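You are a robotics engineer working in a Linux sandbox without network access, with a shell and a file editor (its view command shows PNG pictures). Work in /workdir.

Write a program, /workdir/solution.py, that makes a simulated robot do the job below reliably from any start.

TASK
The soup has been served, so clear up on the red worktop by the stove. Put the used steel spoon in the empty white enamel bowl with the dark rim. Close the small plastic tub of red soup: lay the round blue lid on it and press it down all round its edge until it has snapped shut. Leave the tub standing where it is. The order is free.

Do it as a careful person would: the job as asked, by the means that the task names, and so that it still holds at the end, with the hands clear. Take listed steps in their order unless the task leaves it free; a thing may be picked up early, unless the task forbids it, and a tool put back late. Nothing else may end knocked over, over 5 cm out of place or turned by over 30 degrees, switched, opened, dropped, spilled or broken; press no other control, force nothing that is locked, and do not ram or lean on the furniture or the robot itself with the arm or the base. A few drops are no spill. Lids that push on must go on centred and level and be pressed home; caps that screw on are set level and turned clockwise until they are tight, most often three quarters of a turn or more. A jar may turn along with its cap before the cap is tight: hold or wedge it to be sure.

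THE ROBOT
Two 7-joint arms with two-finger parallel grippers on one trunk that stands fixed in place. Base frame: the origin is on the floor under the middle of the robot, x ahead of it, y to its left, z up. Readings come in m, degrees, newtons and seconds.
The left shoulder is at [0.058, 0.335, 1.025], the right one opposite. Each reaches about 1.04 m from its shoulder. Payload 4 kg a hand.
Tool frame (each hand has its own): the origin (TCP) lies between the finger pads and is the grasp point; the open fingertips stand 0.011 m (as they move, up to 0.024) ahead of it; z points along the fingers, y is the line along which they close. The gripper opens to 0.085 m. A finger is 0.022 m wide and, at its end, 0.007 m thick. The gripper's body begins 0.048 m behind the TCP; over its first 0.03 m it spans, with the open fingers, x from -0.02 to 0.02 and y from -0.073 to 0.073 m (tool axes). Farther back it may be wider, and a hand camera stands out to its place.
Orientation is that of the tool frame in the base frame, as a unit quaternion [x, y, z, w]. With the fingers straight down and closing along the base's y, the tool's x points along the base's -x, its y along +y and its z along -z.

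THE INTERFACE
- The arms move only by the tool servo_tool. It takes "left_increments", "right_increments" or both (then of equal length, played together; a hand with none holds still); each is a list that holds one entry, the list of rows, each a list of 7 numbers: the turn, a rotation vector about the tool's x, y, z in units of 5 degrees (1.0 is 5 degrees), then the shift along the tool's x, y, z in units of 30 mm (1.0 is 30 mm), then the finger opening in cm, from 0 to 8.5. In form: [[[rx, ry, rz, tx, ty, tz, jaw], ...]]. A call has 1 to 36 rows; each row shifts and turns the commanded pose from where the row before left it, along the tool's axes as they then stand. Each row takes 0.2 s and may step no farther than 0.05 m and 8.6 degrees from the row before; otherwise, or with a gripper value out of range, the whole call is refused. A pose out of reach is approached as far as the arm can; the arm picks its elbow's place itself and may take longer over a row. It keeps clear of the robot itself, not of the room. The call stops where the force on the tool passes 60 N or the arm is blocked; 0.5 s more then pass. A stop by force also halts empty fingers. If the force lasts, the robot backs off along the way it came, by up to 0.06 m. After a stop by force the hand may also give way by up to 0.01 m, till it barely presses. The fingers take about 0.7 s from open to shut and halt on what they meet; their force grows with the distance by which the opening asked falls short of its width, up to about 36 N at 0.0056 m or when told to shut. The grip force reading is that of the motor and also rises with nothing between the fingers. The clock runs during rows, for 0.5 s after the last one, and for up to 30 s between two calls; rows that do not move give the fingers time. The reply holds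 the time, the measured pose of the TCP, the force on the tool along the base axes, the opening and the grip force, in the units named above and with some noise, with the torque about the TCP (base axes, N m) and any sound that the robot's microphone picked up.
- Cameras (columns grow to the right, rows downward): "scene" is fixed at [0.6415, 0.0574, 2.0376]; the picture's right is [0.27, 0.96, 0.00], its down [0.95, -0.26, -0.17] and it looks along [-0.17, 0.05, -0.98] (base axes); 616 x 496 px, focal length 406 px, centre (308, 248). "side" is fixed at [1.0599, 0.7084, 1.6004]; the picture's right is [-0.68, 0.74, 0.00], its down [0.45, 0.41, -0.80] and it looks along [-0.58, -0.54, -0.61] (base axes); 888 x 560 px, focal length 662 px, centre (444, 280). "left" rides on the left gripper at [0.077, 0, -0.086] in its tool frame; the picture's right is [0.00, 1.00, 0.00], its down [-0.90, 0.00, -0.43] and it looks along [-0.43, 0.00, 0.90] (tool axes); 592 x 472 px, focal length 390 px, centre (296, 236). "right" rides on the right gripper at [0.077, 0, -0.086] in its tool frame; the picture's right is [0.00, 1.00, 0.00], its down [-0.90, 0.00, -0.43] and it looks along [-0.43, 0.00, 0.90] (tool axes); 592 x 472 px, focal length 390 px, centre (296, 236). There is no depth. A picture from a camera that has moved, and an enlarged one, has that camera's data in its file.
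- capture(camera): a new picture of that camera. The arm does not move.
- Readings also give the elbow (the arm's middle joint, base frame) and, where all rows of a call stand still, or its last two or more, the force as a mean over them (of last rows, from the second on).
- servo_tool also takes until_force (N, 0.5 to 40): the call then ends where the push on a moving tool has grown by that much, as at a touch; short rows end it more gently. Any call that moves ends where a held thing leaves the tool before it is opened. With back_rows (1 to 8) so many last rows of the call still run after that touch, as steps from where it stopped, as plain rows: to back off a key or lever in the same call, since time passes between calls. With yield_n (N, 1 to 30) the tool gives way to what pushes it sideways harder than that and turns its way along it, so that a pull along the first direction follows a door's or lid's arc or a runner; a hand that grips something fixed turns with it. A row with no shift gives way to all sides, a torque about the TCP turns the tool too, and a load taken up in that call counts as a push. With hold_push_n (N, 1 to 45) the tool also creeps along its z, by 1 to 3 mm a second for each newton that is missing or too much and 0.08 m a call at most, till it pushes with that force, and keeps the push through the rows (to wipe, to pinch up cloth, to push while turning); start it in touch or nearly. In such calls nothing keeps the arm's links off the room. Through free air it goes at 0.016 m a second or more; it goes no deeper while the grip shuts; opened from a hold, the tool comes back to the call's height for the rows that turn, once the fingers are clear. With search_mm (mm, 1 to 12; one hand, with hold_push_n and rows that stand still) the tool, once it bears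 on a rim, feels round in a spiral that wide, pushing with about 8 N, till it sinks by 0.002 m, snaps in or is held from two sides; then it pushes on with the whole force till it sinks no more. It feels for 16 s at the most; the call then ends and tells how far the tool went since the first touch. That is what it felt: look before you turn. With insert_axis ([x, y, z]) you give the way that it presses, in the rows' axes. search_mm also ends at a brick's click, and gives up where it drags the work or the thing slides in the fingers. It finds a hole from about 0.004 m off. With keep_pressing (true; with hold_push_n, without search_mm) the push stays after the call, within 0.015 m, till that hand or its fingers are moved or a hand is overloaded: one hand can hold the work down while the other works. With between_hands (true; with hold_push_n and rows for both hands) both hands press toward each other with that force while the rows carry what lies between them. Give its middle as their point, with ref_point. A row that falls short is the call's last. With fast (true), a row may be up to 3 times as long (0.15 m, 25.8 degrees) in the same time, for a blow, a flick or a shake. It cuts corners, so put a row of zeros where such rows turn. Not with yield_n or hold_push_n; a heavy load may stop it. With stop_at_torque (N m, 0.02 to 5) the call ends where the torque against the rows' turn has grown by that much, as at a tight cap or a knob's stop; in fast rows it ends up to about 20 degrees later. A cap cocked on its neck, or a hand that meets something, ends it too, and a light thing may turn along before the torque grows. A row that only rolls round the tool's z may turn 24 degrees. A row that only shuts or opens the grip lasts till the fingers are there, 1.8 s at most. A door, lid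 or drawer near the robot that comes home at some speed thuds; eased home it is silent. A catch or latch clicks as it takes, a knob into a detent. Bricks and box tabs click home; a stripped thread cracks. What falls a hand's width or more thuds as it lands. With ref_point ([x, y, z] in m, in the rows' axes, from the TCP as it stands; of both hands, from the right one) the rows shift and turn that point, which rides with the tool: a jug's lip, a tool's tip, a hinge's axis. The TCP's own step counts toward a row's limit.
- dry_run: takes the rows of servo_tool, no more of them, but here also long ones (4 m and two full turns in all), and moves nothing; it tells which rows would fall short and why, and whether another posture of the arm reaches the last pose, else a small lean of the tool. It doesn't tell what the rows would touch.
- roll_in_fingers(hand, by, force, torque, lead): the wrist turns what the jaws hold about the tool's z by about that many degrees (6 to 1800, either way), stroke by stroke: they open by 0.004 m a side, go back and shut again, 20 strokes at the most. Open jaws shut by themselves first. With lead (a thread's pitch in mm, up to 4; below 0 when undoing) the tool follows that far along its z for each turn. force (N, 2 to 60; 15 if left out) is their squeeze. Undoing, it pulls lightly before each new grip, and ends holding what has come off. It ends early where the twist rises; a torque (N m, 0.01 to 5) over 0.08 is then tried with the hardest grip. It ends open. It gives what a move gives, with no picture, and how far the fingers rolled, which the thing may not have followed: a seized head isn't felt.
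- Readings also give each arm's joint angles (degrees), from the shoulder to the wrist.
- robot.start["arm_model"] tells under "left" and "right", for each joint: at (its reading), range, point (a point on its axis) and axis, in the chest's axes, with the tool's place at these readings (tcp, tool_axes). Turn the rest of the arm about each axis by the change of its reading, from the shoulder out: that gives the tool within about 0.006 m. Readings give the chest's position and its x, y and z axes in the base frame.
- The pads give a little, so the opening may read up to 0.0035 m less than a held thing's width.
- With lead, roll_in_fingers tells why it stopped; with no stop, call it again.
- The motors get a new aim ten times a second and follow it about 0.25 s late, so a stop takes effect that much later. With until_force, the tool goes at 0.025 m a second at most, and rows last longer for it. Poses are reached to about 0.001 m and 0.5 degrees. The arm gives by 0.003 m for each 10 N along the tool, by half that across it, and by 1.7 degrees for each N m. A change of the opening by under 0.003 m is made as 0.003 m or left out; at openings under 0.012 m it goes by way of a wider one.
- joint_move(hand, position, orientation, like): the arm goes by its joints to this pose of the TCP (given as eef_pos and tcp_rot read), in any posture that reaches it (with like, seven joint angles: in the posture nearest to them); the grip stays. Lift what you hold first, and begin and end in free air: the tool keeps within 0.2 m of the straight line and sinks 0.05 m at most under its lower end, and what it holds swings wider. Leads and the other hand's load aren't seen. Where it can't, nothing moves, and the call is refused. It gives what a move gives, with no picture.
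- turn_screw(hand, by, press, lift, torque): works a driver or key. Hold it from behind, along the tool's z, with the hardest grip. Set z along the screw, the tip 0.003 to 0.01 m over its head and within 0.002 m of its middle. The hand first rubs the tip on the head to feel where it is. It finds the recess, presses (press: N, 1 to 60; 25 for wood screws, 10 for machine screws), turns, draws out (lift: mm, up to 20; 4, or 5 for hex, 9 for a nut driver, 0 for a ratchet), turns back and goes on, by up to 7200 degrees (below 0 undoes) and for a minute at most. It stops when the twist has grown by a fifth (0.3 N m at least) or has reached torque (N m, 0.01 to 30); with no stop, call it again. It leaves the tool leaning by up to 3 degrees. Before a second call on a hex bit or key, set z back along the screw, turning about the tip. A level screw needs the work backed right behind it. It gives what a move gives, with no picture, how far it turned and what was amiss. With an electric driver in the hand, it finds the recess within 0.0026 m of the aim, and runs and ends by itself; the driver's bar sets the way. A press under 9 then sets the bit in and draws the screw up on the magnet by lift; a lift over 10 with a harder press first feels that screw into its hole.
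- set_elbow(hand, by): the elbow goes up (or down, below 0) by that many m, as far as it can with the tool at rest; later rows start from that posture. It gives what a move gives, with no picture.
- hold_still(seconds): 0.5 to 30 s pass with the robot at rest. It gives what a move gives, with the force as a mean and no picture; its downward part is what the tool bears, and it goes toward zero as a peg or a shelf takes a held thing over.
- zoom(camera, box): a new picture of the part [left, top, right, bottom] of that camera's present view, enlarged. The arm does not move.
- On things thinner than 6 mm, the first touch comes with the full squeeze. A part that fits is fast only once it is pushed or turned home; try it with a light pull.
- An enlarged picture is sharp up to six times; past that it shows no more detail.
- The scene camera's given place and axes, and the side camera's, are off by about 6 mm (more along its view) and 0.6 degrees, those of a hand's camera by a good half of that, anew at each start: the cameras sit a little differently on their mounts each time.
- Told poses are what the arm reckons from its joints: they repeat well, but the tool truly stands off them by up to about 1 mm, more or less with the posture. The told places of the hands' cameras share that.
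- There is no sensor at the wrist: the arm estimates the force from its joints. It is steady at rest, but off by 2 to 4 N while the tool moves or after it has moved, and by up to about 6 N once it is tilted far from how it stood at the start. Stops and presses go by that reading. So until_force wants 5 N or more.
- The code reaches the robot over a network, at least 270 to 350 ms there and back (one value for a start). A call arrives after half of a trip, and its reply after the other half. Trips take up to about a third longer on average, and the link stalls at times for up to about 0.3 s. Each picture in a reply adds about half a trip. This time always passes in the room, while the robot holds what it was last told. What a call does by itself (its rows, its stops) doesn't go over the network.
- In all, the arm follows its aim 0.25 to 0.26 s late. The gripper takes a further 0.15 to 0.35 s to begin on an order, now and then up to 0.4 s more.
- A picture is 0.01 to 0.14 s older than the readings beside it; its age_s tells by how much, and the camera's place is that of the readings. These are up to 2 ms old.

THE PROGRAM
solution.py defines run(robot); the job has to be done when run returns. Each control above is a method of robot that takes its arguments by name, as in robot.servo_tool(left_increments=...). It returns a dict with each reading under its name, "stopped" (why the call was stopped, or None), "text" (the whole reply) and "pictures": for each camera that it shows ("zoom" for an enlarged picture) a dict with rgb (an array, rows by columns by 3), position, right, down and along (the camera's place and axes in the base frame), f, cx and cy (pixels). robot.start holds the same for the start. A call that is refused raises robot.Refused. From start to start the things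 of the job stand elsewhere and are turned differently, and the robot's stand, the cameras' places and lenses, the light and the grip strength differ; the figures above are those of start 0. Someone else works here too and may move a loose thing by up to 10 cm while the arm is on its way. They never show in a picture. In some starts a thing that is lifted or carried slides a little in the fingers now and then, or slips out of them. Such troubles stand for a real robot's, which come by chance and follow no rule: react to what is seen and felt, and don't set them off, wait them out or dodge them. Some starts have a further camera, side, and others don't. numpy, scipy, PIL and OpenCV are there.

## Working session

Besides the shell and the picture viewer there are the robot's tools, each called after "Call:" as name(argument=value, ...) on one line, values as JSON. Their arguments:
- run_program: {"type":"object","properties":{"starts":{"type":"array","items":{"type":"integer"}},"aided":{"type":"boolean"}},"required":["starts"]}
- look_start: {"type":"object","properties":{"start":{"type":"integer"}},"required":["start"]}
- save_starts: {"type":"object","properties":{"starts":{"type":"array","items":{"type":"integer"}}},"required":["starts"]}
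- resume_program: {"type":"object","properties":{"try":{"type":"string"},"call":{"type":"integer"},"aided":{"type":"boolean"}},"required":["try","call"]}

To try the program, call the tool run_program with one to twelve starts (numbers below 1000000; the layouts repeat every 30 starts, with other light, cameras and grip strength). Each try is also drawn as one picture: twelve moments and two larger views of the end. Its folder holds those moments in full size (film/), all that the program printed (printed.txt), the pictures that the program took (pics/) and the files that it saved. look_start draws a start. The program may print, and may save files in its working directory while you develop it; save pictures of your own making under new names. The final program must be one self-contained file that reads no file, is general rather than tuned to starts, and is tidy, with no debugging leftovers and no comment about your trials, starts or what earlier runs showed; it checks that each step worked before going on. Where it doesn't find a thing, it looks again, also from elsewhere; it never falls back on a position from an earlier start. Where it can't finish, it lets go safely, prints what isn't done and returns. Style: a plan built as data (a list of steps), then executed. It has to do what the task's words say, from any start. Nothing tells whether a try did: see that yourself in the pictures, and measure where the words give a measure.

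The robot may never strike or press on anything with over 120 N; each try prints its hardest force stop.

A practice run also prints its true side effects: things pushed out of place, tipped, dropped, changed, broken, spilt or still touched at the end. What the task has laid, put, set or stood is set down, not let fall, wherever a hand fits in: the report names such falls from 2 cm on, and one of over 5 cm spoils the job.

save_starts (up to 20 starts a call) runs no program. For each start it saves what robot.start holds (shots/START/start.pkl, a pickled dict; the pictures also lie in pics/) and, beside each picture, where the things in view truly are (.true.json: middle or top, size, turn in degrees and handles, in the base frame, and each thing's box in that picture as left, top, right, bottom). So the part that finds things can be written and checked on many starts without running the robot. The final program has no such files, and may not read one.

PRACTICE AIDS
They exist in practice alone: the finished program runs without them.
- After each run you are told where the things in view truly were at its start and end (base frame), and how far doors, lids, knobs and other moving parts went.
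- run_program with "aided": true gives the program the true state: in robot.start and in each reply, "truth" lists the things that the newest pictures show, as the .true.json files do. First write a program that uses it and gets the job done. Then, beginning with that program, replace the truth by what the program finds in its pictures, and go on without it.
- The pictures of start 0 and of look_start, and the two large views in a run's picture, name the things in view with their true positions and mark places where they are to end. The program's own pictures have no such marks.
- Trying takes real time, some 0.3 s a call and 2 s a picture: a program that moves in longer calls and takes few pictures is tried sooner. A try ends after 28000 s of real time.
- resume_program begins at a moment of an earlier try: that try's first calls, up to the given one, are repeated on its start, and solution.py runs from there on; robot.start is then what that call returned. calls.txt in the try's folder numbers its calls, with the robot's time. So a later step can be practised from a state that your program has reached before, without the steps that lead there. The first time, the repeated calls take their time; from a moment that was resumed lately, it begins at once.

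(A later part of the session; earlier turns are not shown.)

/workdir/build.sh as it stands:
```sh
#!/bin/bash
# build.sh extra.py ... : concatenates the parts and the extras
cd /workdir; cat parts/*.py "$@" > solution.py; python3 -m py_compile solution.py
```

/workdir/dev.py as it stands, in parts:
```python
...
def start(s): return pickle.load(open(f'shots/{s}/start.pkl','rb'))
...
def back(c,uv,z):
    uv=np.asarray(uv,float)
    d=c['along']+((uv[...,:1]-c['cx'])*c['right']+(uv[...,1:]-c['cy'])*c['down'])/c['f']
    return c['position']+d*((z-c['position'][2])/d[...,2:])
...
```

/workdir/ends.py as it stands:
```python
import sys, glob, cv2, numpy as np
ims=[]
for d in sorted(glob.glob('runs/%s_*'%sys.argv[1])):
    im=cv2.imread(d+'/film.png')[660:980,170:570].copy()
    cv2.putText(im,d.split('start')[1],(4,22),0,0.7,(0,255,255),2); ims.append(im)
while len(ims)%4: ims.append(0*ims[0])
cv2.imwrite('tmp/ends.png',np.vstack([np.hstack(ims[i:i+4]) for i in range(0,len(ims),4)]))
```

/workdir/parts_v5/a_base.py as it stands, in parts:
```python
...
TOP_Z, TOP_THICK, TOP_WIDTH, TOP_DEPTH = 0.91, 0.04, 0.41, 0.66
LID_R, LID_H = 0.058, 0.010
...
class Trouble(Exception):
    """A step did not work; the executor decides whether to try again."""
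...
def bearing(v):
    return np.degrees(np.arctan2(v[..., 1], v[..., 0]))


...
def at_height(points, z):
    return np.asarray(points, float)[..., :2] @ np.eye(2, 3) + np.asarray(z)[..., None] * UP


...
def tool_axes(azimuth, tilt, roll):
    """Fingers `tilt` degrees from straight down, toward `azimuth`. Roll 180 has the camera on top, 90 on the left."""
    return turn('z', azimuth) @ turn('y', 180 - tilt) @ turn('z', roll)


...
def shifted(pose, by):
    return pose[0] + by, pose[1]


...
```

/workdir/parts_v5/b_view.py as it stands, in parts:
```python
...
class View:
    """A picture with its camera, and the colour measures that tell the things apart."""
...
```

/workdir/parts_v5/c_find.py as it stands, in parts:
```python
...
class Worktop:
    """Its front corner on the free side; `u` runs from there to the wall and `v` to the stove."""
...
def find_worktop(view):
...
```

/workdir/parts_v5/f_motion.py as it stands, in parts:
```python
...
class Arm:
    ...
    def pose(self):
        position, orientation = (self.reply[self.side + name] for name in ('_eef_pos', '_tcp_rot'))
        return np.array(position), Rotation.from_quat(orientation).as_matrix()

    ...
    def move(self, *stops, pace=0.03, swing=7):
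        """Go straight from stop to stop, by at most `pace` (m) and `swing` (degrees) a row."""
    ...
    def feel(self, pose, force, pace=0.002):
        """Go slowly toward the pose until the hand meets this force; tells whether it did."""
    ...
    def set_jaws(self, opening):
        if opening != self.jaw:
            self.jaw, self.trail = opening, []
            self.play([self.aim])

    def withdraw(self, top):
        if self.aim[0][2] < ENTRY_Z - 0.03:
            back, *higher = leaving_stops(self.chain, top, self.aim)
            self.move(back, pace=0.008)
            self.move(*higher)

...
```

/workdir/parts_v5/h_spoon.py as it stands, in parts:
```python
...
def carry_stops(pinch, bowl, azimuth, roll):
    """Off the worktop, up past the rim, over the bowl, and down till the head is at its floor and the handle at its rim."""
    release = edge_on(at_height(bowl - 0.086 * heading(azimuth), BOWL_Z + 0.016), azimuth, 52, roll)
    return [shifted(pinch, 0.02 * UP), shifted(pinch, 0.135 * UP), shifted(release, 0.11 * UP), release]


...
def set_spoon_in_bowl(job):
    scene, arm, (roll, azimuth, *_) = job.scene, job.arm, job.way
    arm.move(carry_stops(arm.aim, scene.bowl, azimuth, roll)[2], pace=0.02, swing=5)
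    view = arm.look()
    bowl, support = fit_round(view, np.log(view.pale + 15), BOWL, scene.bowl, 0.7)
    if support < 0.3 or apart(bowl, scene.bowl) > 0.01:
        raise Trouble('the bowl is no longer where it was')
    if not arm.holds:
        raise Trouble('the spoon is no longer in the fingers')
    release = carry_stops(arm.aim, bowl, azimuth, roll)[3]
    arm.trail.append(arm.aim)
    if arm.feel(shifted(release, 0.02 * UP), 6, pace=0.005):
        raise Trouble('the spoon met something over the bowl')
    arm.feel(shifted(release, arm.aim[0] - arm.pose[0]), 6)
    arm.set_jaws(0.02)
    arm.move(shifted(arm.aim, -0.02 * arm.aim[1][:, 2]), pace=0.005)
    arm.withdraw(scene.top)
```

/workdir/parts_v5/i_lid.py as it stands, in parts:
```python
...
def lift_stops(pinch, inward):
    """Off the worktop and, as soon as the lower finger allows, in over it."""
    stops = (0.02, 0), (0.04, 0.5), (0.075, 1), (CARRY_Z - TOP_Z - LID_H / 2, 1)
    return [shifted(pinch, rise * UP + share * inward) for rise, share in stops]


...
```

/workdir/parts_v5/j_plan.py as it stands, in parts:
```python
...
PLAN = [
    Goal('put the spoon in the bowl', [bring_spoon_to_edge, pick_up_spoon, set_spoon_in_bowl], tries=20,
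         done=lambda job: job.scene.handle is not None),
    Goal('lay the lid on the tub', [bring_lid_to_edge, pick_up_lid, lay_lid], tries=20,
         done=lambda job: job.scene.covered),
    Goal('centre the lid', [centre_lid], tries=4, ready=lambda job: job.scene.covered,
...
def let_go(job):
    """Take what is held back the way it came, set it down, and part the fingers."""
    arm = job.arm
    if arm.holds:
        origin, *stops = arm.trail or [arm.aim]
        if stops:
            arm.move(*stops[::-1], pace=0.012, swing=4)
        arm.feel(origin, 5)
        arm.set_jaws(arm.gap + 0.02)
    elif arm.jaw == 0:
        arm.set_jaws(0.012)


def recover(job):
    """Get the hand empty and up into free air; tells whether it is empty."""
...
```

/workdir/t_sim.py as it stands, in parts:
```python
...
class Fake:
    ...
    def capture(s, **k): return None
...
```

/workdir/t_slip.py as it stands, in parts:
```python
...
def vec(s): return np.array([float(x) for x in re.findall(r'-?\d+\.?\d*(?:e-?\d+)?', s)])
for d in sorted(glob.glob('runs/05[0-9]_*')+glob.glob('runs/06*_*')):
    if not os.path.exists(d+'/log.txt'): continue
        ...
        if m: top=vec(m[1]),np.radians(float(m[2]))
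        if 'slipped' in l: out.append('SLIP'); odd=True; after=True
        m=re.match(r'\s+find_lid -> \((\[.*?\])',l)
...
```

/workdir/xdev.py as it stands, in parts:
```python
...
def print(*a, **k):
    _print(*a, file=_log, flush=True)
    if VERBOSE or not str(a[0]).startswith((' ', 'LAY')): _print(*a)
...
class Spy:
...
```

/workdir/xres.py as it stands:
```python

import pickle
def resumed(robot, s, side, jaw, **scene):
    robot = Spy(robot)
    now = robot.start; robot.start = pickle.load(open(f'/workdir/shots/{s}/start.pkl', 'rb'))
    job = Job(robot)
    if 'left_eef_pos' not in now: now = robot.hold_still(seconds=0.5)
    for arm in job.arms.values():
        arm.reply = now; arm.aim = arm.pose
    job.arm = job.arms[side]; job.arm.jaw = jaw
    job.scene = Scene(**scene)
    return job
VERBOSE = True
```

View /workdir/tmp/m.png

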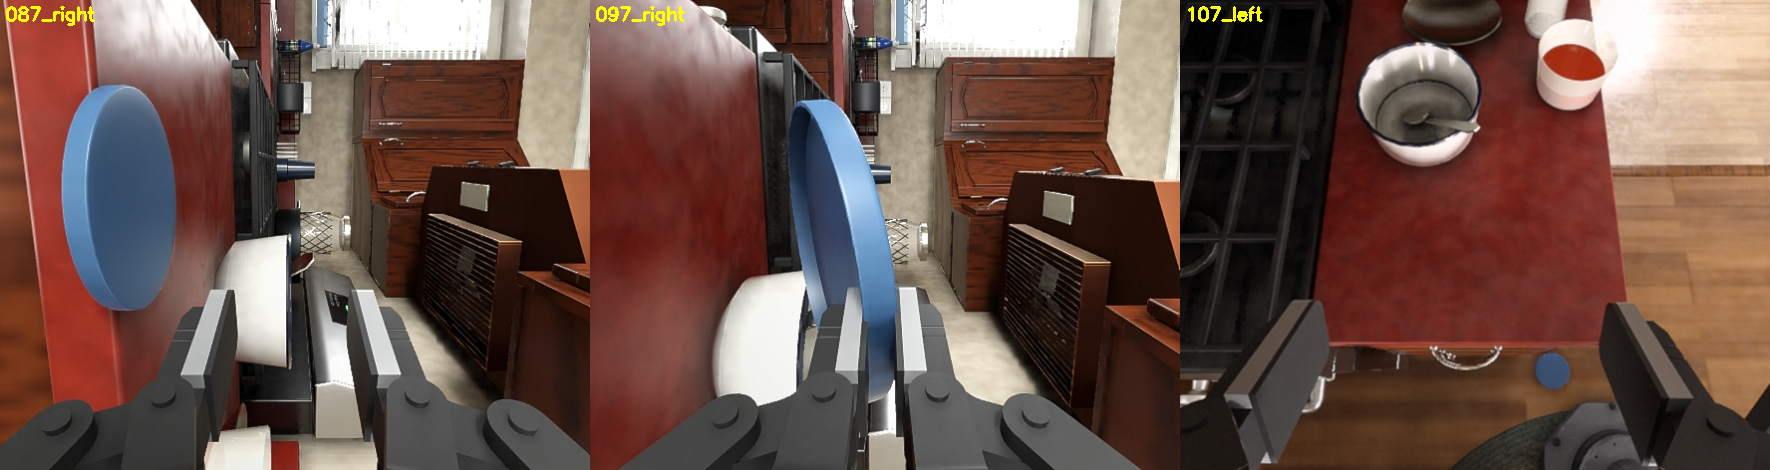

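Call:
save_starts(starts=[1022])

```text
shots/1022: start.pkl, pics/000_scene.true.json, pics/000_right.true.json, pics/000_left.true.json, pics/000_side.true.json
```

```bash
cd /workdir; cat > x13.py <<'EOF'

def run(robot):
    print('  start', [(t['name'], t['centre'], t['tilt']) for t in robot.start.get('truth', []) if 'lid' in t['name']])
    job = resumed(robot, 1022, 'right', 0.0)
    arm = job.arm
    job.scene.top = top = find_worktop(View(job.robot.capture(camera='scene')['pictures']['scene']))
    job.robot.capture(camera='right')
    print('  pose', arm.pose[0], bearing(arm.pose[1][:, 2]), top)
    pinch = at_height(arm.pose[0] - 0.05 * top.v, TOP_Z + LID_H / 2), tool_axes(bearing(arm.pose[1][:, 2]), 90, 90)
    arm.trail = [pinch, *lift_stops(pinch, 0.05 * top.v)[:-1]]
    _play = arm.play
    def play(*a, **k):
        r = _play(*a, **k); job.robot.capture(camera='right'); return r
    arm.play = play
    recover(job)
EOF
./build.sh xdev.py xres.py x13.py
```

```text
(no output)
```

Call:
resume_program(try="064_start1022", call=74, aided=true)

```text
start 1022: the program ran to its end; ended at 198 s after 12 calls; force stops 0; side effects: none; picture: runs/066_start1022/film.png
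truly, at the start (base frame, m): spoon middle [0.712, 0.077, 0.914], turned -105.0 degrees; enamel bowl middle [0.837, -0.116, 0.953], turned -14.0 degrees; soup tub middle [0.742, -0.327, 0.945], turned -113.0 degrees; soup tub lid middle [0.604, -0.137, 0.915], turned -135.0 degrees
truly, at the end (base frame, m): spoon middle [0.804, -0.116, 0.967], turned 1.0 degrees; enamel bowl middle [0.837, -0.116, 0.953], turned -14.0 degrees; soup tub middle [0.742, -0.327, 0.945], turned -113.0 degrees; soup tub lid middle [0.557, -0.186, 0.915], turned -132.0 degrees; shaker cap middle [0.848, -0.388, 1.04], turned -135.0 degrees; sugar shaker middle [0.848, -0.388, 0.977], turned -135.0 degrees; spice jar middle [0.826, -0.222, 1.422], turned -138.0 degrees
truly, parts that move: stove-side top drawer slides from 0 (shut) to 410 (open) mm: 0 at the start, 0 to 0 on the way, 0 at the end; front right burner knob turns from 0 (shut) to 170 (open) degrees: 0 at the start, 0 to 0 on the way, 0 at the end; back right burner knob turns from 0 (shut) to 170 (open) degrees: 0 at the start, 0 to 0 on the way, 0 at the end; stove-side second drawer slides from 0 (shut) to 410 (open) mm: 0 at the start, 0 to 0 on the way, 0 at the end
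 [0.907, 1.028]; bowl [0.837, -0.116, 0.953] y-14.0 t0 [0.91, 0.995]; tub [0.742, -0.327, 0.945] y-113.0 t0 [0.91, 0.98]; lid [0.591, -0.156, 1.039] y-133.0 t22 [1.008, 1.07]
    fit_worktop -> (Worktop(corner=array([ 0.4345, -0.0881,  0.91  ]), azimuth=np.float64(-45.708464128158056)), 0.800)
  #2 capture right spoon [0.804, -0.116, 0.967] y1.0 t39 [0.907, 1.028]; bowl [0.837, -0.116, 0.953] y-14.0 t0 [0.91, 0.995]; tub [0.742, -0.327, 0.945] y-113.0 t0 [0.91, 0.98]; lid [0.591, -0.156, 1.039] y-133.0 t22 [1.008, 1.07]
  pose [ 0.5624 -0.2083  1.06  ] 59.82403163651324 Worktop(corner=array([ 0.4345, -0.0881,  0.91  ]), azimuth=np.float64(-45.708464128158056))
  #3 servo_tool r t=187 [0.5269, -0.2436, 0.9353] F [0.1, 2.0, 0.2] gap 0.0096 G 42.1 [-24  58   9 122 -92  98 -91]
  #4 capture right spoon [0.804, -0.116, 0.967] y1.0 t39 [0.907, 1.028]; bowl [0.837, -0.116, 0.953] y-14.0 t0 [0.91, 0.995]; tub [0.742, -0.327, 0.945] y-113.0 t0 [0.91, 0.98]; lid [0.557, -0.188, 0.925] y-133.0 t10 [0.908, 0.943]
  #5 servo_tool r t=190 [0.5263, -0.2433, 0.9204] F [4.2, 1.7, -1.8] gap 0.0096 G 41.4 [-24  60   9 121 -92  98 -89] stopped in row 10 (right hand): the force on the tool changed by as much as was asked; the
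  #6 capture right spoon [0.804, -0.116, 0.967] y1.0 t39 [0.907, 1.028]; bowl [0.837, -0.116, 0.953] y-14.0 t0 [0.91, 0.995]; tub [0.742, -0.327, 0.945] y-113.0 t0 [0.91, 0.98]; lid [0.557, -0.186, 0.918] y-132.0 t3 [0.91, 0.926]
  #7 servo_tool r t=192 [0.5264, -0.2434, 0.9204] F [4.2, 1.8, -2.2] gap 0.0291 G 0.0 [-24  60   9 121 -92  98 -89]
  #8 capture right spoon [0.804, -0.116, 0.967] y1.0 t39 [0.907, 1.028]; bowl [0.837, -0.116, 0.953] y-14.0 t0 [0.91, 0.995]; tub [0.742, -0.327, 0.945] y-113.0 t0 [0.91, 0.98]; lid [0.557, -0.186, 0.915] y-132.0 t0 [0.91, 0.92]
  #9 servo_tool r t=194 [0.5121, -0.2693, 0.9201] F [2.7, 2.1, -1.5] gap 0.0291 G 0.1 [-27  60  11 121 -88  99 -89]
  #10 capture right spoon [0.804, -0.116, 0.967] y1.0 t39 [0.907, 1.028]; bowl [0.837, -0.116, 0.953] y-14.0 t0 [0.91, 0.995]; tub [0.742, -0.327, 0.945] y-113.0 t0 [0.91, 0.98]; lid [0.557, -0.186, 0.915] y-132.0 t0 [0.91, 0.92]
  #11 servo_tool r t=197 [0.5127, -0.2692, 1.1602] F [2.6, 1.3, -0.3] gap 0.0291 G 0.1 [ -26   24   12  119  -88   98 -128]
  #12 capture right spoon [0.804, -0.116, 0.967] y1.0 t39 [0.907, 1.028]; bowl [0.837, -0.116, 0.953] y-14.0 t0 [0.91, 0.995]; tub [0.742, -0.327, 0.945] y-113.0 t0 [0.91, 0.98]; lid [0.557, -0.186, 0.915] y-132.0 t0 [0.91, 0.92]
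```

```bash
cd /workdir; cat > x14.py <<'EOF'

def run(robot):
    print('  start', robot.start['text'][:300].replace('\n', ' | '))
    print('  stopped', robot.start.get('stopped'), robot.start.get('right_eef_pos'), robot.start.get('right_force'))
    robot = Spy(robot)
    robot.capture(camera='right'); robot.capture(camera='scene')
EOF
./build.sh xdev.py xres.py x14.py
```

```text
(no output)
```

Call:
resume_program(try="064_start1022", call=76, aided=true)

```text
start 1022: the program ran to its end; ended at 188 s after 2 calls; force stops 0; side effects: soup tub lid is still touched; picture: runs/067_start1022/film.png
truly, at the start (base frame, m): spoon middle [0.712, 0.077, 0.914], turned -105.0 degrees; enamel bowl middle [0.837, -0.116, 0.953], turned -14.0 degrees; soup tub middle [0.742, -0.327, 0.945], turned -113.0 degrees; soup tub lid middle [0.604, -0.137, 0.915], turned -135.0 degrees
truly, at the end (base frame, m): spoon middle [0.804, -0.116, 0.967], turned 1.0 degrees; enamel bowl middle [0.837, -0.116, 0.953], turned -14.0 degrees; soup tub middle [0.742, -0.327, 0.945], turned -113.0 degrees; soup tub lid middle [0.558, -0.188, 0.922], turned -133.0 degrees; stove-side top drawer middle [0.725, -0.085, 0.768], slid to 0.0 (shut 0.0, open 0.41); sugar shaker middle [0.848, -0.388, 0.977], turned -135.0 degrees; shaker cap middle [0.848, -0.388, 1.04], turned -135.0 degrees; stove-side second drawer middle [0.725, -0.085, 0.602], slid to 0.0 (shut 0.0, open 0.41); spoon rest middle [0.954, -0.282, 0.922], turned -135.0 degrees
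truly, parts that move: stove-side top drawer slides from 0 (shut) to 410 (open) mm: 0 at the start, 0 to 0 on the way, 0 at the end; stove-side second drawer slides from 0 (shut) to 410 (open) mm: 0 at the start, 0 to 0 on the way, 0 at the end
  start time: 187.2 | left_eef_pos: [0.3004, 0.48, 1.2005] | left_tcp_rot: [0.985, -0.001, 0.173, 0.0] | left_force: [-1.6, 1.3, 0.0] | left_torque: [-0.03, -0.27, -0.11] | left_finger_gap: 0.0853 | left_grip_force: 0.0 | left_joint angles: [-46.0, -14.8, 1.6, 93.8, -14.2, 87.3, 46.6] | left_elbow: [-0.0179, 0.2571, 1.4319
  stopped stopped in row 5 (right hand): the force on the tool changed by as much as was asked; the commanded pose now lies on the row's line, as far along as the tool got [0.5272, -0.2443, 0.9287] [1.4, 2.9, -1.2]
  #1 capture right spoon [0.804, -0.116, 0.967] y1.0 t39 [0.907, 1.028]; bowl [0.837, -0.116, 0.953] y-14.0 t0 [0.91, 0.995]; tub [0.742, -0.327, 0.945] y-113.0 t0 [0.91, 0.98]; lid [0.558, -0.188, 0.922] y-133.0 t7 [0.908, 0.936]
  #2 capture scene spoon [0.804, -0.116, 0.967] y1.0 t39 [0.907, 1.028]; bowl [0.837, -0.116, 0.953] y-14.0 t0 [0.91, 0.995]; tub [0.742, -0.327, 0.945] y-113.0 t0 [0.91, 0.98]; lid [0.558, -0.188, 0.922] y-133.0 t7 [0.908, 0.936]
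```

Call:
resume_program(try="064_start1022", call=78, aided=true)

```text
start 1022: the program ran to its end; ended at 191 s after 2 calls; force stops 0; side effects: soup tub lid is still touched; picture: runs/068_start1022/film.png
truly, at the start (base frame, m): spoon middle [0.712, 0.077, 0.914], turned -105.0 degrees; enamel bowl middle [0.837, -0.116, 0.953], turned -14.0 degrees; soup tub middle [0.742, -0.327, 0.945], turned -113.0 degrees; soup tub lid middle [0.604, -0.137, 0.915], turned -135.0 degrees
truly, at the end (base frame, m): spoon middle [0.804, -0.116, 0.967], turned 1.0 degrees; enamel bowl middle [0.837, -0.116, 0.953], turned -14.0 degrees; soup tub middle [0.742, -0.327, 0.945], turned -113.0 degrees; soup tub lid middle [0.543, -0.214, 0.917], turned -133.0 degrees; stove-side top drawer middle [0.725, -0.085, 0.768], slid to 0.0 (shut 0.0, open 0.41); sugar shaker middle [0.848, -0.388, 0.977], turned -135.0 degrees; shaker cap middle [0.848, -0.388, 1.04], turned -135.0 degrees; stove-side second drawer middle [0.725, -0.085, 0.602], slid to 0.0 (shut 0.0, open 0.41); spoon rest middle [0.954, -0.282, 0.922], turned -135.0 degrees
truly, parts that move: stove-side top drawer slides from 0 (shut) to 410 (open) mm: 0 at the start, 0 to 0 on the way, 0 at the end; stove-side second drawer slides from 0 (shut) to 410 (open) mm: 0 at the start, 0 to 0 on the way, 0 at the end
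  start time: 190.3 | left_eef_pos: [0.3004, 0.48, 1.2005] | left_tcp_rot: [0.985, -0.001, 0.173, 0.0] | left_force: [-2.1, 1.5, 0.2] | left_torque: [-0.03, -0.3, -0.12] | left_finger_gap: 0.0853 | left_grip_force: 0.0 | left_joint angles: [-46.0, -14.8, 1.6, 93.8, -14.2, 87.3, 46.6] | left_elbow: [-0.0179, 0.2571, 1.4319]
  stopped None [0.5121, -0.2698, 0.9289] [2.7, 1.9, -1.1]
  #1 capture right spoon [0.804, -0.116, 0.967] y1.0 t39 [0.907, 1.028]; bowl [0.837, -0.116, 0.953] y-14.0 t0 [0.91, 0.995]; tub [0.742, -0.327, 0.945] y-113.0 t0 [0.91, 0.98]; lid [0.543, -0.214, 0.917] y-133.0 t2 [0.91, 0.924]
  #2 capture scene spoon [0.804, -0.116, 0.967] y1.0 t39 [0.907, 1.028]; bowl [0.837, -0.116, 0.953] y-14.0 t0 [0.91, 0.995]; tub [0.742, -0.327, 0.945] y-113.0 t0 [0.91, 0.98]; lid [0.543, -0.214, 0.917] y-133.0 t2 [0.91, 0.924]
```

```bash
cd /workdir; python3 - <<'EOF'
def sub(path, old, new):
    s = open(path).read(); assert s.count(old) == 1, (path, old, s.count(old)); open(path, 'w').write(s.replace(old, new))
sub('parts/f_motion.py', '''    def withdraw(self, top):
''', '''    def set_down(self, pose, opening):
        """Lower a held thing till it touches, and part the fingers. It may still rest on the lower finger then,
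        so the hand goes all the way down before it draws back."""
        touched = self.feel(pose, 6)
        self.set_jaws(opening)
        if touched:
            self.move(pose, pace=0.003)
        self.move(shifted(pose, -0.02 * pose[1][:, 2]), pace=0.005)

    def withdraw(self, top):
''')
sub('parts/h_spoon.py', '''    arm.feel(shifted(release, arm.aim[0] - arm.pose[0]), 6)
    arm.set_jaws(0.02)
    arm.move(shifted(arm.aim, -0.02 * arm.aim[1][:, 2]), pace=0.005)
''', '''    arm.set_down(shifted(release, arm.aim[0] - arm.pose[0]), 0.02)
''')
sub('parts/j_plan.py', '''        arm.feel(origin, 5)
        arm.set_jaws(arm.gap + 0.02)
''', '''        arm.set_down(origin, arm.gap + 0.025)
''')
EOF
cat > x15.py <<'EOF'

SHOW = ('soup tub lid',)
def run(robot):
    # from the early touch: the feel reports a touch at once, as it did there
    job = resumed(robot, 1022, 'right', 0.0)
    arm = job.arm
    job.scene.top = Worktop(np.array([0.4345, -0.0881, 0.91]), -45.0)
    arm.trail = [(at_height(arm.pose[0], TOP_Z + LID_H / 2), tool_axes(bearing(arm.pose[1][:, 2]), 90, 90))]
    arm.feel = lambda *a, **k: True
    _play = arm.play
    def play(*a, **k):
        r = _play(*a, **k); job.robot.capture(camera='right'); return r
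    arm.play = play
    recover(job)
EOF
./build.sh xdev.py xres.py x15.py; diff parts_v5 parts
```

```text
diff parts_v5/f_motion.py parts/f_motion.py
88a89,97
>     def set_down(self, pose, opening):
>         """Lower a held thing till it touches, and part the fingers. It may still rest on the lower finger then,
>         so the hand goes all the way down before it draws back."""
>         touched = self.feel(pose, 6)
>         self.set_jaws(opening)
>         if touched:
>             self.move(pose, pace=0.003)
>         self.move(shifted(pose, -0.02 * pose[1][:, 2]), pace=0.005)
> 
diff parts_v5/h_spoon.py parts/h_spoon.py
211,213c211
<     arm.feel(shifted(release, arm.aim[0] - arm.pose[0]), 6)
<     arm.set_jaws(0.02)
<     arm.move(shifted(arm.aim, -0.02 * arm.aim[1][:, 2]), pace=0.005)
---
>     arm.set_down(shifted(release, arm.aim[0] - arm.pose[0]), 0.02)
diff parts_v5/j_plan.py parts/j_plan.py
34,35c34
<         arm.feel(origin, 5)
<         arm.set_jaws(arm.gap + 0.02)
---
>         arm.set_down(origin, arm.gap + 0.025)
```

Call:
resume_program(try="064_start1022", call=76, aided=true)

```text
start 1022: the program ran to its end; ended at 200 s after 10 calls; force stops 0; side effects: none; picture: runs/069_start1022/film.png
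truly, at the start (base frame, m): spoon middle [0.712, 0.077, 0.914], turned -105.0 degrees; enamel bowl middle [0.837, -0.116, 0.953], turned -14.0 degrees; soup tub middle [0.742, -0.327, 0.945], turned -113.0 degrees; soup tub lid middle [0.604, -0.137, 0.915], turned -135.0 degrees
truly, at the end (base frame, m): spoon middle [0.804, -0.116, 0.967], turned 1.0 degrees; enamel bowl middle [0.837, -0.116, 0.953], turned -14.0 degrees; soup tub middle [0.742, -0.327, 0.945], turned -113.0 degrees; soup tub lid middle [0.557, -0.189, 0.915], turned -133.0 degrees; shaker cap middle [0.848, -0.388, 1.04], turned -135.0 degrees; sugar shaker middle [0.848, -0.388, 0.977], turned -135.0 degrees; spice jar middle [0.826, -0.222, 1.422], turned -138.0 degrees
truly, parts that move: stove-side top drawer slides from 0 (shut) to 410 (open) mm: 0 at the start, 0 to 0 on the way, 0 at the end; stove-side second drawer slides from 0 (shut) to 410 (open) mm: 0 at the start, 0 to 0 on the way, 0 at the end
  #1 servo_tool r t=189 [0.5277, -0.2435, 0.9289] F [1.8, 2.8, -2.0] gap 0.0347 G 0.1 [-24  59   9 121 -92  98 -90]
  #2 capture right lid [0.558, -0.189, 0.916] y-133.0 t1 [0.91, 0.921]
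  #3 servo_tool r t=192 [0.5276, -0.2437, 0.9149] F [1.6, 0.7, -1.9] gap 0.0347 G 0.1 [-24  61   9 121 -92  98 -89]
  #4 capture right lid [0.557, -0.189, 0.915] y-133.0 t0 [0.91, 0.92]
  #5 servo_tool r t=194 [0.5173, -0.2612, 0.9153] F [2.3, 3.5, -0.7] gap 0.0347 G 0.1 [-26  61  10 121 -89  99 -89]
  #6 capture right lid [0.557, -0.189, 0.915] y-133.0 t0 [0.91, 0.92]
  #7 servo_tool r t=196 [0.5018, -0.2869, 0.916] F [3.3, 0.5, -0.6] gap 0.0347 G 0.0 [-29  61  12 120 -85 100 -88]
  #8 capture right lid [0.557, -0.189, 0.915] y-133.0 t0 [0.91, 0.92]
  #9 servo_tool r t=199 [0.5023, -0.2866, 1.161] F [2.4, 3.4, -1.5] gap 0.0347 G 0.1 [ -27   24   15  119  -85  101 -128]
  #10 capture right lid [0.557, -0.189, 0.915] y-133.0 t0 [0.91, 0.92]
```

```bash
cd /workdir; cat > x16.py <<'EOF'

# test of the put-back paths: good holds are rejected at each stage in turn
_lih, _count = lid_in_hand, [0]
def lid_in_hand(arm, view):
    r = _lih(arm, view); _count[0] += 1
    if _count[0] in (1, 3, 6): raise Trouble('TEST lid')
    return r
_ssb, _sc = set_spoon_in_bowl, [0]
def _set(job):
    _sc[0] += 1
    if _sc[0] == 1:
        job.arm.move(carry_stops(job.arm.aim, job.scene.bowl, job.way[1], job.way[0])[2], pace=0.02, swing=5)
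        raise Trouble('TEST spoon')
    _ssb(job)
PLAN[0].steps[2] = _set
_p2 = print
def print(*a, **k):
    t = str(a[0])
    if t.startswith(('Now', 'Done')) or 'TEST' in t: _print(*a, file=_log, flush=True)
    else: _p2(*a, **k)
EOF
./build.sh xdev.py x16.py
```

```text
(no output)
```

Call:
run_program(starts=[241,242,243,244,245,246,247,250,254,255,259,263])

```text
start 241: the program ran to its end; ended at 572 s after 228 calls; force stops 0; side effects: none; picture: runs/070_start241/film.png
truly, at the start (base frame, m): spoon middle [0.65, 0.147, 0.914], turned -128.0 degrees; enamel bowl middle [0.91, -0.04, 0.953], turned -46.0 degrees; soup tub middle [0.771, -0.2, 0.945], turned 133.0 degrees; soup tub lid middle [0.609, -0.071, 0.915], turned -135.0 degrees
truly, at the end (base frame, m): spoon middle [0.876, -0.039, 0.967], turned 1.0 degrees; enamel bowl middle [0.91, -0.04, 0.953], turned -46.0 degrees; soup tub middle [0.772, -0.2, 0.945], turned 133.0 degrees
truly, parts that move: front right burner knob turns from 0 (shut) to 170 (open) degrees: 0 at the start, 0 to 0 on the way, 0 at the end; stove-side top drawer slides from 0 (shut) to 410 (open) mm: 0 at the start, 0 to 0 on the way, 0 at the end; back right burner knob turns from 0 (shut) to 170 (open) degrees: 0 at the start, 0 to 0 on the way, 0 at the end; stove-side second drawer slides from 0 (shut) to 410 (open) mm: 0 at the start, 0 to 0 on the way, 0 at the end; hood light switch turns from -12 (shut) to 12 (open) degrees: -12 at the start, -12 to -12 on the way, -12 at the end; oven temperature knob turns from 0 (shut) to 260 (open) degrees: 0 at the start, 0 to 0 on the way, 0 at the end; end wall cabinet door turns from 0 (shut) to 95 (open) degrees: 0 at the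 start, 0 to 0 on the way, 0 at the end

start 242: the program ran to its end; ended at 626 s after 257 calls; force stops 0; side effects: none; picture: runs/070_start242/film.png
truly, at the start (base frame, m): spoon middle [0.712, 0.077, 0.914], turned -105.0 degrees; enamel bowl middle [0.837, -0.116, 0.953], turned -14.0 degrees; soup tub middle [0.743, -0.327, 0.945], turned -113.0 degrees; soup tub lid middle [0.604, -0.137, 0.915], turned -135.0 degrees
truly, at the end (base frame, m): spoon middle [0.805, -0.116, 0.967], turned 0.0 degrees; enamel bowl middle [0.837, -0.116, 0.953], turned -14.0 degrees; soup tub middle [0.746, -0.32, 0.945], turned -114.0 degrees
truly, parts that move: front right burner knob turns from 0 (shut) to 170 (open) degrees: 0 at the start, 0 to 0 on the way, 0 at the end; stove-side top drawer slides from 0 (shut) to 410 (open) mm: 0 at the start, 0 to 0 on the way, 0 at the end; back right burner knob turns from 0 (shut) to 170 (open) degrees: 0 at the start, 0 to 0 on the way, 0 at the end; stove-side second drawer slides from 0 (shut) to 410 (open) mm: 0 at the start, 0 to 0 on the way, 0 at the end
That did not work: the spoon is no longer where it was.

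start 243: the program ran to its end; ended at 810 s after 332 calls; force stops 0; side effects: none; picture: runs/070_start243/film.png
truly, at the start (base frame, m): spoon middle [0.603, 0.026, 0.914], turned 37.0 degrees; enamel bowl middle [0.841, -0.03, 0.953], turned 46.0 degrees; soup tub middle [0.757, -0.193, 0.945], turned 17.0 degrees
truly, at the end (base frame, m): spoon middle [0.812, -0.019, 0.966], turned -21.0 degrees; enamel bowl middle [0.841, -0.03, 0.953], turned 46.0 degrees; soup tub middle [0.758, -0.193, 0.945], turned 17.0 degrees
truly, parts that move: stove-side top drawer slides from 0 (shut) to 410 (open) mm: 0 at the start, 0 to 0 on the way, 0 at the end; front right burner knob turns from 0 (shut) to 170 (open) degrees: 0 at the start, 0 to 0 on the way, 0 at the end; stove-side second drawer slides from 0 (shut) to 410 (open) mm: 0 at the start, 0 to 0 on the way, 0 at the end; back right burner knob turns from 0 (shut) to 170 (open) degrees: 0 at the start, 0 to 0 on the way, 0 at the end; end wall cabinet door turns from 0 (shut) to 95 (open) degrees: 0 at the start, 0 to 0 on the way, 0 at the end
That did not work: the fingers missed the spoon.
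That did not work: the lid has slipped in the fingers.
That did not work: the lid has slipped in the fingers.
That did not work: the lid has slipped in the fingers.

start 244: the program ran to its end; ended at 574 s after 240 calls; force stops 0; side effects: none; picture: runs/070_start244/film.png
truly, at the start (base frame, m): spoon middle [0.667, 0.145, 0.914], turned -80.0 degrees; enamel bowl middle [0.809, 0.016, 0.953], turned -45.0 degrees; soup tub middle [0.638, -0.147, 0.945], turned 50.0 degrees; soup tub lid middle [0.549, -0.011, 0.915], turned -135.0 degrees
truly, at the end (base frame, m): spoon middle [0.775, 0.016, 0.967], turned 1.0 degrees; enamel bowl middle [0.809, 0.016, 0.953], turned -45.0 degrees; soup tub middle [0.638, -0.147, 0.945], turned 50.0 degrees
truly, parts that move: stove-side top drawer slides from 0 (shut) to 410 (open) mm: 0 at the start, 0 to 0 on the way, 0 at the end; back right burner knob turns from 0 (shut) to 170 (open) degrees: 0 at the start, 0 to 0 on the way, 0 at the end; stove-side second drawer slides from 0 (shut) to 410 (open) mm: 0 at the start, 0 to 0 on the way, 0 at the end
That did not work: the spoon is no longer where it was.

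start 245: the program ran to its end; ended at 717 s after 284 calls; force stops 0; side effects: none; picture: runs/070_start245/film.png
truly, at the start (base frame, m): spoon middle [0.8, 0.146, 0.914], turned 150.0 degrees; enamel bowl middle [0.975, -0.034, 0.953], turned -135.0 degrees; soup tub middle [0.8, -0.243, 0.945], turned 25.0 degrees
truly, at the end (base frame, m): spoon middle [0.947, -0.024, 0.966], turned -19.0 degrees; enamel bowl middle [0.975, -0.034, 0.953], turned -135.0 degrees; soup tub middle [0.802, -0.243, 0.945], turned 25.0 degrees
truly, parts that move: front right burner knob turns from 0 (shut) to 170 (open) degrees: 0 at the start, 0 to 0 on the way, 0 at the end; stove-side top drawer slides from 0 (shut) to 410 (open) mm: 0 at the start, 0 to 0 on the way, 0 at the end; back right burner knob turns from 0 (shut) to 170 (open) degrees: 0 at the start, 0 to 0 on the way, 0 at the end; stove-side second drawer slides from 0 (shut) to 410 (open) mm: 0 at the start, 0 to 0 on the way, 0 at the end; end wall cabinet door turns from 0 (shut) to 95 (open) degrees: 0 at the start, 0 to 0 on the way, 0 at the end
That did not work: the lid has slipped in the fingers.

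start 246: the program ran to its end; ended at 565 s after 239 calls; force stops 0; side effects: none; picture: runs/070_start246/film.png
truly, at the start (base frame, m): spoon middle [0.754, 0.158, 0.914], turned -4.0 degrees; enamel bowl middle [0.915, -0.039, 0.953], turned 42.0 degrees; soup tub middle [0.791, -0.187, 0.945], turned 9.0 degrees; soup tub lid middle [0.662, -0.054, 0.915], turned -135.0 degrees
truly, at the end (base frame, m): spoon middle [0.886, -0.036, 0.965], turned 2.0 degrees; enamel bowl middle [0.915, -0.039, 0.953], turned 42.0 degrees; soup tub middle [0.794, -0.184, 0.945], turned 9.0 degrees
truly, parts that move: front right burner knob turns from 0 (shut) to 170 (open) degrees: 0 at the start, 0 to 0 on the way, 0 at the end; stove-side top drawer slides from 0 (shut) to 410 (open) mm: 0 at the start, 0 to 0 on the way, 0 at the end; back right burner knob turns from 0 (shut) to 170 (open) degrees: 0 at the start, 0 to 0 on the way, 0 at the end; stove-side second drawer slides from 0 (shut) to 410 (open) mm: 0 at the start, 0 to 0 on the way, 0 at the end; end wall cabinet door turns from 0 (shut) to 95 (open) degrees: 0 at the start, 0 to 0 on the way, 0 at the end

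start 247: the program ran to its end; ended at 643 s after 253 calls; force stops 0; side effects: none; picture: runs/070_start247/film.png
truly, at the start (base frame, m): spoon middle [0.685, 0.094, 0.914], turned 57.0 degrees; enamel bowl middle [0.9, -0.06, 0.953], turned 46.0 degrees; soup tub middle [0.745, -0.235, 0.945], turned -77.0 degrees; soup tub lid middle [0.628, -0.09, 0.915], turned -135.0 degrees
truly, at the end (base frame, m): spoon middle [0.868, -0.06, 0.966], turned -1.0 degrees; enamel bowl middle [0.9, -0.06, 0.953], turned 46.0 degrees; soup tub middle [0.747, -0.234, 0.945], turned -77.0 degrees
truly, parts that move: stove-side top drawer slides from 0 (shut) to 410 (open) mm: 0 at the start, 0 to 0 on the way, 0 at the end; front right burner knob turns from 0 (shut) to 170 (open) degrees: 0 at the start, 0 to 0 on the way, 0 at the end; back right burner knob turns from 0 (shut) to 170 (open) degrees: 0 at the start, 0 to 0 on the way, 0 at the end; stove-side second drawer slides from 0 (shut) to 410 (open) mm: 0 at the start, 0 to 0 on the way, 0 at the end
That did not work: the spoon is no longer where it was.

start 250: the program ran to its end; ended at 648 s after 260 calls; force stops 0; side effects: none; picture: runs/070_start250/film.png
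truly, at the start (base frame, m): spoon middle [0.767, 0.076, 0.914], turned 22.0 degrees; enamel bowl middle [0.933, -0.037, 0.953], turned -115.0 degrees; soup tub middle [0.811, -0.201, 0.945], turned 16.0 degrees; soup tub lid middle [0.691, -0.083, 0.915], turned -135.0 degrees
truly, at the end (base frame, m): spoon middle [0.908, -0.033, 0.966], turned 3.0 degrees; enamel bowl middle [0.935, -0.036, 0.953], turned -116.0 degrees; soup tub middle [0.813, -0.201, 0.945], turned 15.0 degrees
truly, parts that move: stove-side top drawer slides from 0 (shut) to 410 (open) mm: 0 at the start, 0 to 0 on the way, 0 at the end; stove-side second drawer slides from 0 (shut) to 410 (open) mm: 0 at the start, 0 to 0 on the way, 0 at the end; back right burner knob turns from 0 (shut) to 170 (open) degrees: 0 at the start, 0 to 0 on the way, 0 at the end; end wall cabinet door turns from 0 (shut) to 95 (open) degrees: 0 at the start, 0 to 0 on the way, 0 at the end
That did not work: the spoon is no longer where it was.
That did not work: the lid has slipped in the fingers.

start 254: the program ran to its end; ended at 546 s after 225 calls; force stops 0; side effects: none; picture: runs/070_start254/film.png
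truly, at the start (base frame, m): spoon middle [0.74, 0.1, 0.914], turned -121.0 degrees; enamel bowl middle [0.846, -0.051, 0.953], turned 135.0 degrees; soup tub middle [0.685, -0.165, 0.945], turned -15.0 degrees; soup tub lid middle [0.559, -0.078, 0.915], turned -135.0 degrees; shaker cap middle [0.803, -0.329, 1.04], turned -135.0 degrees
truly, at the end (base frame, m): spoon middle [0.814, -0.05, 0.967], turned 1.0 degrees; enamel bowl middle [0.846, -0.051, 0.953], turned 135.0 degrees; soup tub middle [0.686, -0.164, 0.945], turned -15.0 degrees; soup tub lid middle [0.686, -0.164, 0.978], turned -133.0 degrees
truly, parts that move: stove-side top drawer slides from 0 (shut) to 410 (open) mm: 0 at the start, 0 to 0 on the way, 0 at the end; front right burner knob turns from 0 (shut) to 170 (open) degrees: 0 at the start, 0 to 0 on the way, 0 at the end; back right burner knob turns from 0 (shut) to 170 (open) degrees: 0 at the start, 0 to 0 on the way, 0 at the end; stove-side second drawer slides from 0 (shut) to 410 (open) mm: 0 at the start, 0 to 0 on the way, 0 at the end

start 255: the program ran to its end; ended at 620 s after 240 calls; force stops 0; side effects: none; picture: runs/070_start255/film.png
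truly, at the start (base frame, m): spoon middle [0.797, 0.083, 0.914], turned -30.0 degrees; enamel bowl middle [0.943, -0.087, 0.953], turned 59.0 degrees; soup tub middle [0.805, -0.24, 0.945], turned -85.0 degrees; soup tub lid middle [0.66, -0.123, 0.915], turned -135.0 degrees
truly, at the end (base frame, m): spoon middle [0.911, -0.075, 0.968], turned -20.0 degrees; enamel bowl middle [0.943, -0.087, 0.953], turned 59.0 degrees; soup tub middle [0.81, -0.238, 0.945], turned -84.0 degrees
truly, parts that move: front right burner knob turns from 0 (shut) to 170 (open) degrees: 0 at the start, 0 to 0 on the way, 0 at the end; stove-side top drawer slides from 0 (shut) to 410 (open) mm: 0 at the start, 0 to 0 on the way, 0 at the end; back right burner knob turns from 0 (shut) to 170 (open) degrees: 0 at the start, 0 to 0 on the way, 0 at the end; stove-side second drawer slides from 0 (shut) to 410 (open) mm: 0 at the start, 0 to 0 on the way, 0 at the end; end wall cabinet door turns from 0 (shut) to 95 (open) degrees: 0 at the start, 0 to 0 on the way, 0 at the end

start 259: the program ran to its end; ended at 665 s after 271 calls; force stops 0; side effects: none; picture: runs/070_start259/film.png
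truly, at the start (base frame, m): spoon middle [0.776, 0.135, 0.914], turned 170.0 degrees; enamel bowl middle [0.95, -0.013, 0.953], turned -41.0 degrees; soup tub middle [0.83, -0.242, 0.945], turned 118.0 degrees
truly, at the end (base frame, m): spoon middle [0.919, -0.013, 0.966], turned 1.0 degrees; enamel bowl middle [0.95, -0.013, 0.953], turned -42.0 degrees; soup tub middle [0.831, -0.241, 0.945], turned 118.0 degrees; soup tub lid middle [0.831, -0.241, 0.978], turned -138.0 degrees; stove-side top drawer middle [0.796, -0.015, 0.768], slid to 0.0 (shut 0.0, open 0.41)
truly, parts that move: front right burner knob turns from 0 (shut) to 170 (open) degrees: 0 at the start, 0 to 0 on the way, 0 at the end; stove-side top drawer slides from 0 (shut) to 410 (open) mm: 0 at the start, 0 to 0 on the way, 0 at the end; back right burner knob turns from 0 (shut) to 170 (open) degrees: 0 at the start, 0 to 0 on the way, 0 at the end; stove-side second drawer slides from 0 (shut) to 410 (open) mm: 0 at the start, 0 to 0 on the way, 0 at the end; end wall cabinet door turns from 0 (shut) to 95 (open) degrees: 0 at the start, 0 to 0 on the way, 0 at the end

start 263: the program ran to its end; ended at 684 s after 282 calls; force stops 0; side effects: none; picture: runs/070_start263/film.png
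truly, at the start (base frame, m): spoon middle [0.759, 0.138, 0.914], turned -95.0 degrees; enamel bowl middle [0.967, -0.07, 0.953], turned 41.0 degrees; soup tub middle [0.779, -0.254, 0.945], turned -66.0 degrees; soup tub lid middle [0.658, -0.121, 0.915], turned -135.0 degrees
truly, at the end (base frame, m): spoon middle [0.94, -0.06, 0.965], turned -20.0 degrees; enamel bowl middle [0.967, -0.07, 0.953], turned 41.0 degrees; soup tub middle [0.783, -0.251, 0.945], turned -66.0 degrees
truly, parts that move: front right burner knob turns from 0 (shut) to 170 (open) degrees: 0 at the start, 0 to 0 on the way, 0 at the end; stove-side top drawer slides from 0 (shut) to 410 (open) mm: 0 at the start, 0 to 0 on the way, 0 at the end; back right burner knob turns from 0 (shut) to 170 (open) degrees: 0 at the start, 0 to 0 on the way, 0 at the end; stove-side second drawer slides from 0 (shut) to 410 (open) mm: 0 at the start, 0 to 0 on the way, 0 at the end
That did not work: the lid has slipped in the fingers.
```

```bash
cd /workdir; python3 ends.py 070; for d in runs/070*; do echo $d tests $(grep -c TEST $d/log.txt) done $(grep -c "^Done" $d/log.txt) snap $(grep -c "heard: snap" $d/log.txt) other-sounds $(grep "heard" $d/log.txt | grep -vc "heard: snap"); done; sed -i "s/glob.glob('runs\/05\[0-9\]_\*')+glob.glob('runs\/06\*_\*')/glob.glob('runs\/070_*')/; s/if 'slipped' in l:/if 'slipped' in l or 'TEST lid' in l:/" t_slip.py; python3 t_slip.py | sed -E 's#/s[0-9.]+/g[0-9.]+##g; s/SLIP back at //g'
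```

```text
runs/070_start241 tests 4 done 4 snap 1 other-sounds 0
runs/070_start242 tests 4 done 4 snap 1 other-sounds 0
runs/070_start243 tests 4 done 4 snap 1 other-sounds 0
runs/070_start244 tests 4 done 4 snap 1 other-sounds 0
runs/070_start245 tests 4 done 4 snap 1 other-sounds 0
runs/070_start246 tests 4 done 4 snap 1 other-sounds 0
runs/070_start247 tests 4 done 4 snap 1 other-sounds 0
runs/070_start250 tests 4 done 4 snap 1 other-sounds 0
runs/070_start254 tests 4 done 4 snap 1 other-sounds 0
runs/070_start255 tests 4 done 4 snap 1 other-sounds 0
runs/070_start259 tests 4 done 4 snap 1 other-sounds 0
runs/070_start263 tests 4 done 4 snap 1 other-sounds 0
070_start241 r66/t4 v=23 r65/t4 r63/t2 v=23 r65/t4 r64/t2 r64/t1 v=22 r65/t4 r64/t2 r64/t1
070_start242 r65/t4 v=23 r65/t4 r65/t2 v=23 r64/t4 r64/t1 r65/t2 v=23 r64/t4 r63/t1 r63/t1
070_start243 r68/t21 v=26 r69/t3 v=26 r67/t21 v=27 r67/t3 r63/t2 v=23 r66/t12 v=24 r68/t4 r67/t2 r66/t2 v=18 r64/t4 r63/t2 r63/t2
070_start244 r66/t3 v=22 r65/t3 r65/t1 v=23 r65/t3 r65/t1 r65/t2 v=23 r65/t3 r65/t1 r65/t1
070_start245 r65/t18 v=24 r68/t3 v=23 r62/t4 r63/t2 v=18 r64/t4 r64/t2 r62/t2 v=9 r67/t3 r60/t2 r61/t2
070_start246 r66/t4 v=19 r68/t2 r67/t2 v=19 r67/t3 r66/t1 r66/t2 v=16 r69/t4 r67/t2 r66/t3
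070_start247 r65/t3 v=23 r67/t3 r65/t2 v=23 r66/t3 r64/t1 r64/t1 v=24 r67/t3 r64/t1 r64/t1
070_start250 r66/t3 v=23 r65/t3 r66/t2 v=19 r64/t21 v=22 r67/t8 r66/t8 r66/t7 v=23 r80/t6 r66/t1 r65/t1
070_start254 r61/t3 v=18 r57/t2 r64/t2 v=17 r57/t2 r64/t2 r64/t2 v=17 r66/t3 r63/t1 r63/t1
070_start255 r66/t3 v=25 r64/t3 r64/t1 v=24 r65/t3 r64/t1 r64/t1 v=25 r68/t3 r65/t2 r65/t1
070_start259 r65/t4 v=19 r64/t4 r64/t1 v=19 r64/t4 r64/t2 r63/t2 v=19 r64/t4 r64/t2 r63/t2
070_start263 r68/t4 v=26 r75/t10 r67/t8 v=27 r64/t21 v=26 r72/t5 r62/t3 r61/t2 v=21 r66/t3 r66/t2 r66/t2
```

View /workdir/tmp/ends.png

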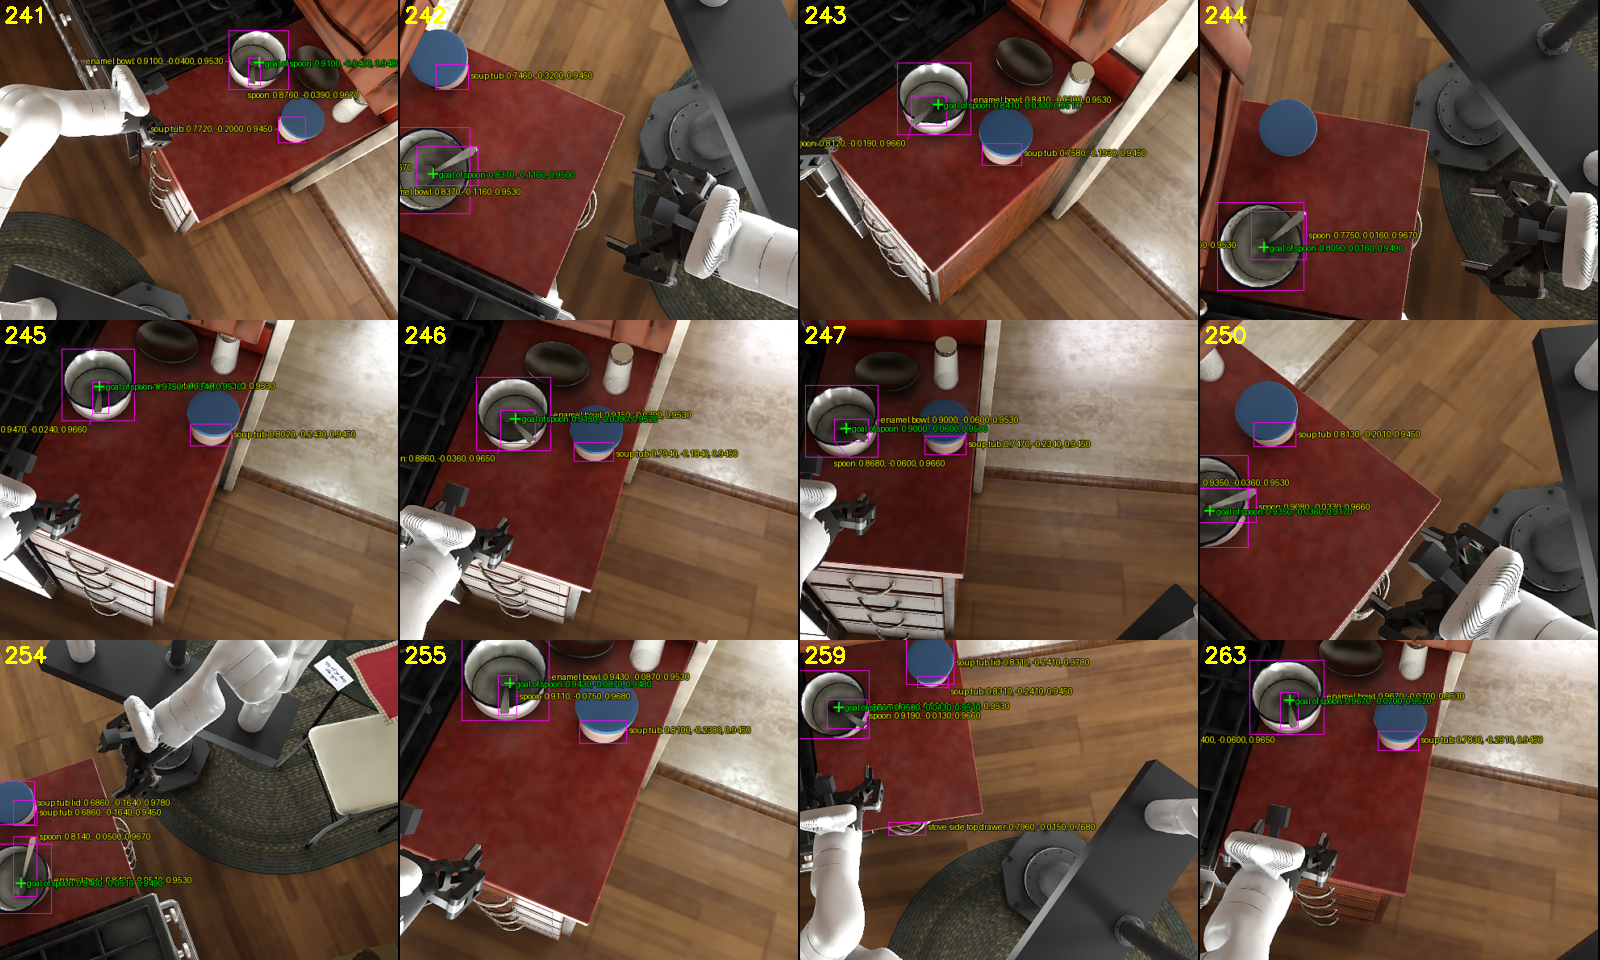

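```bash
cd /workdir; rm -rf parts_v6; cp -r parts parts_v6; ./build.sh; md5sum solution.py; grep -c "development only\|Spy\|TEST" solution.py; awk 'length>125' solution.py | wc -l
```

```text
4ced90113376ac2aa418d3d3fe6631f1  solution.py
0
0
```

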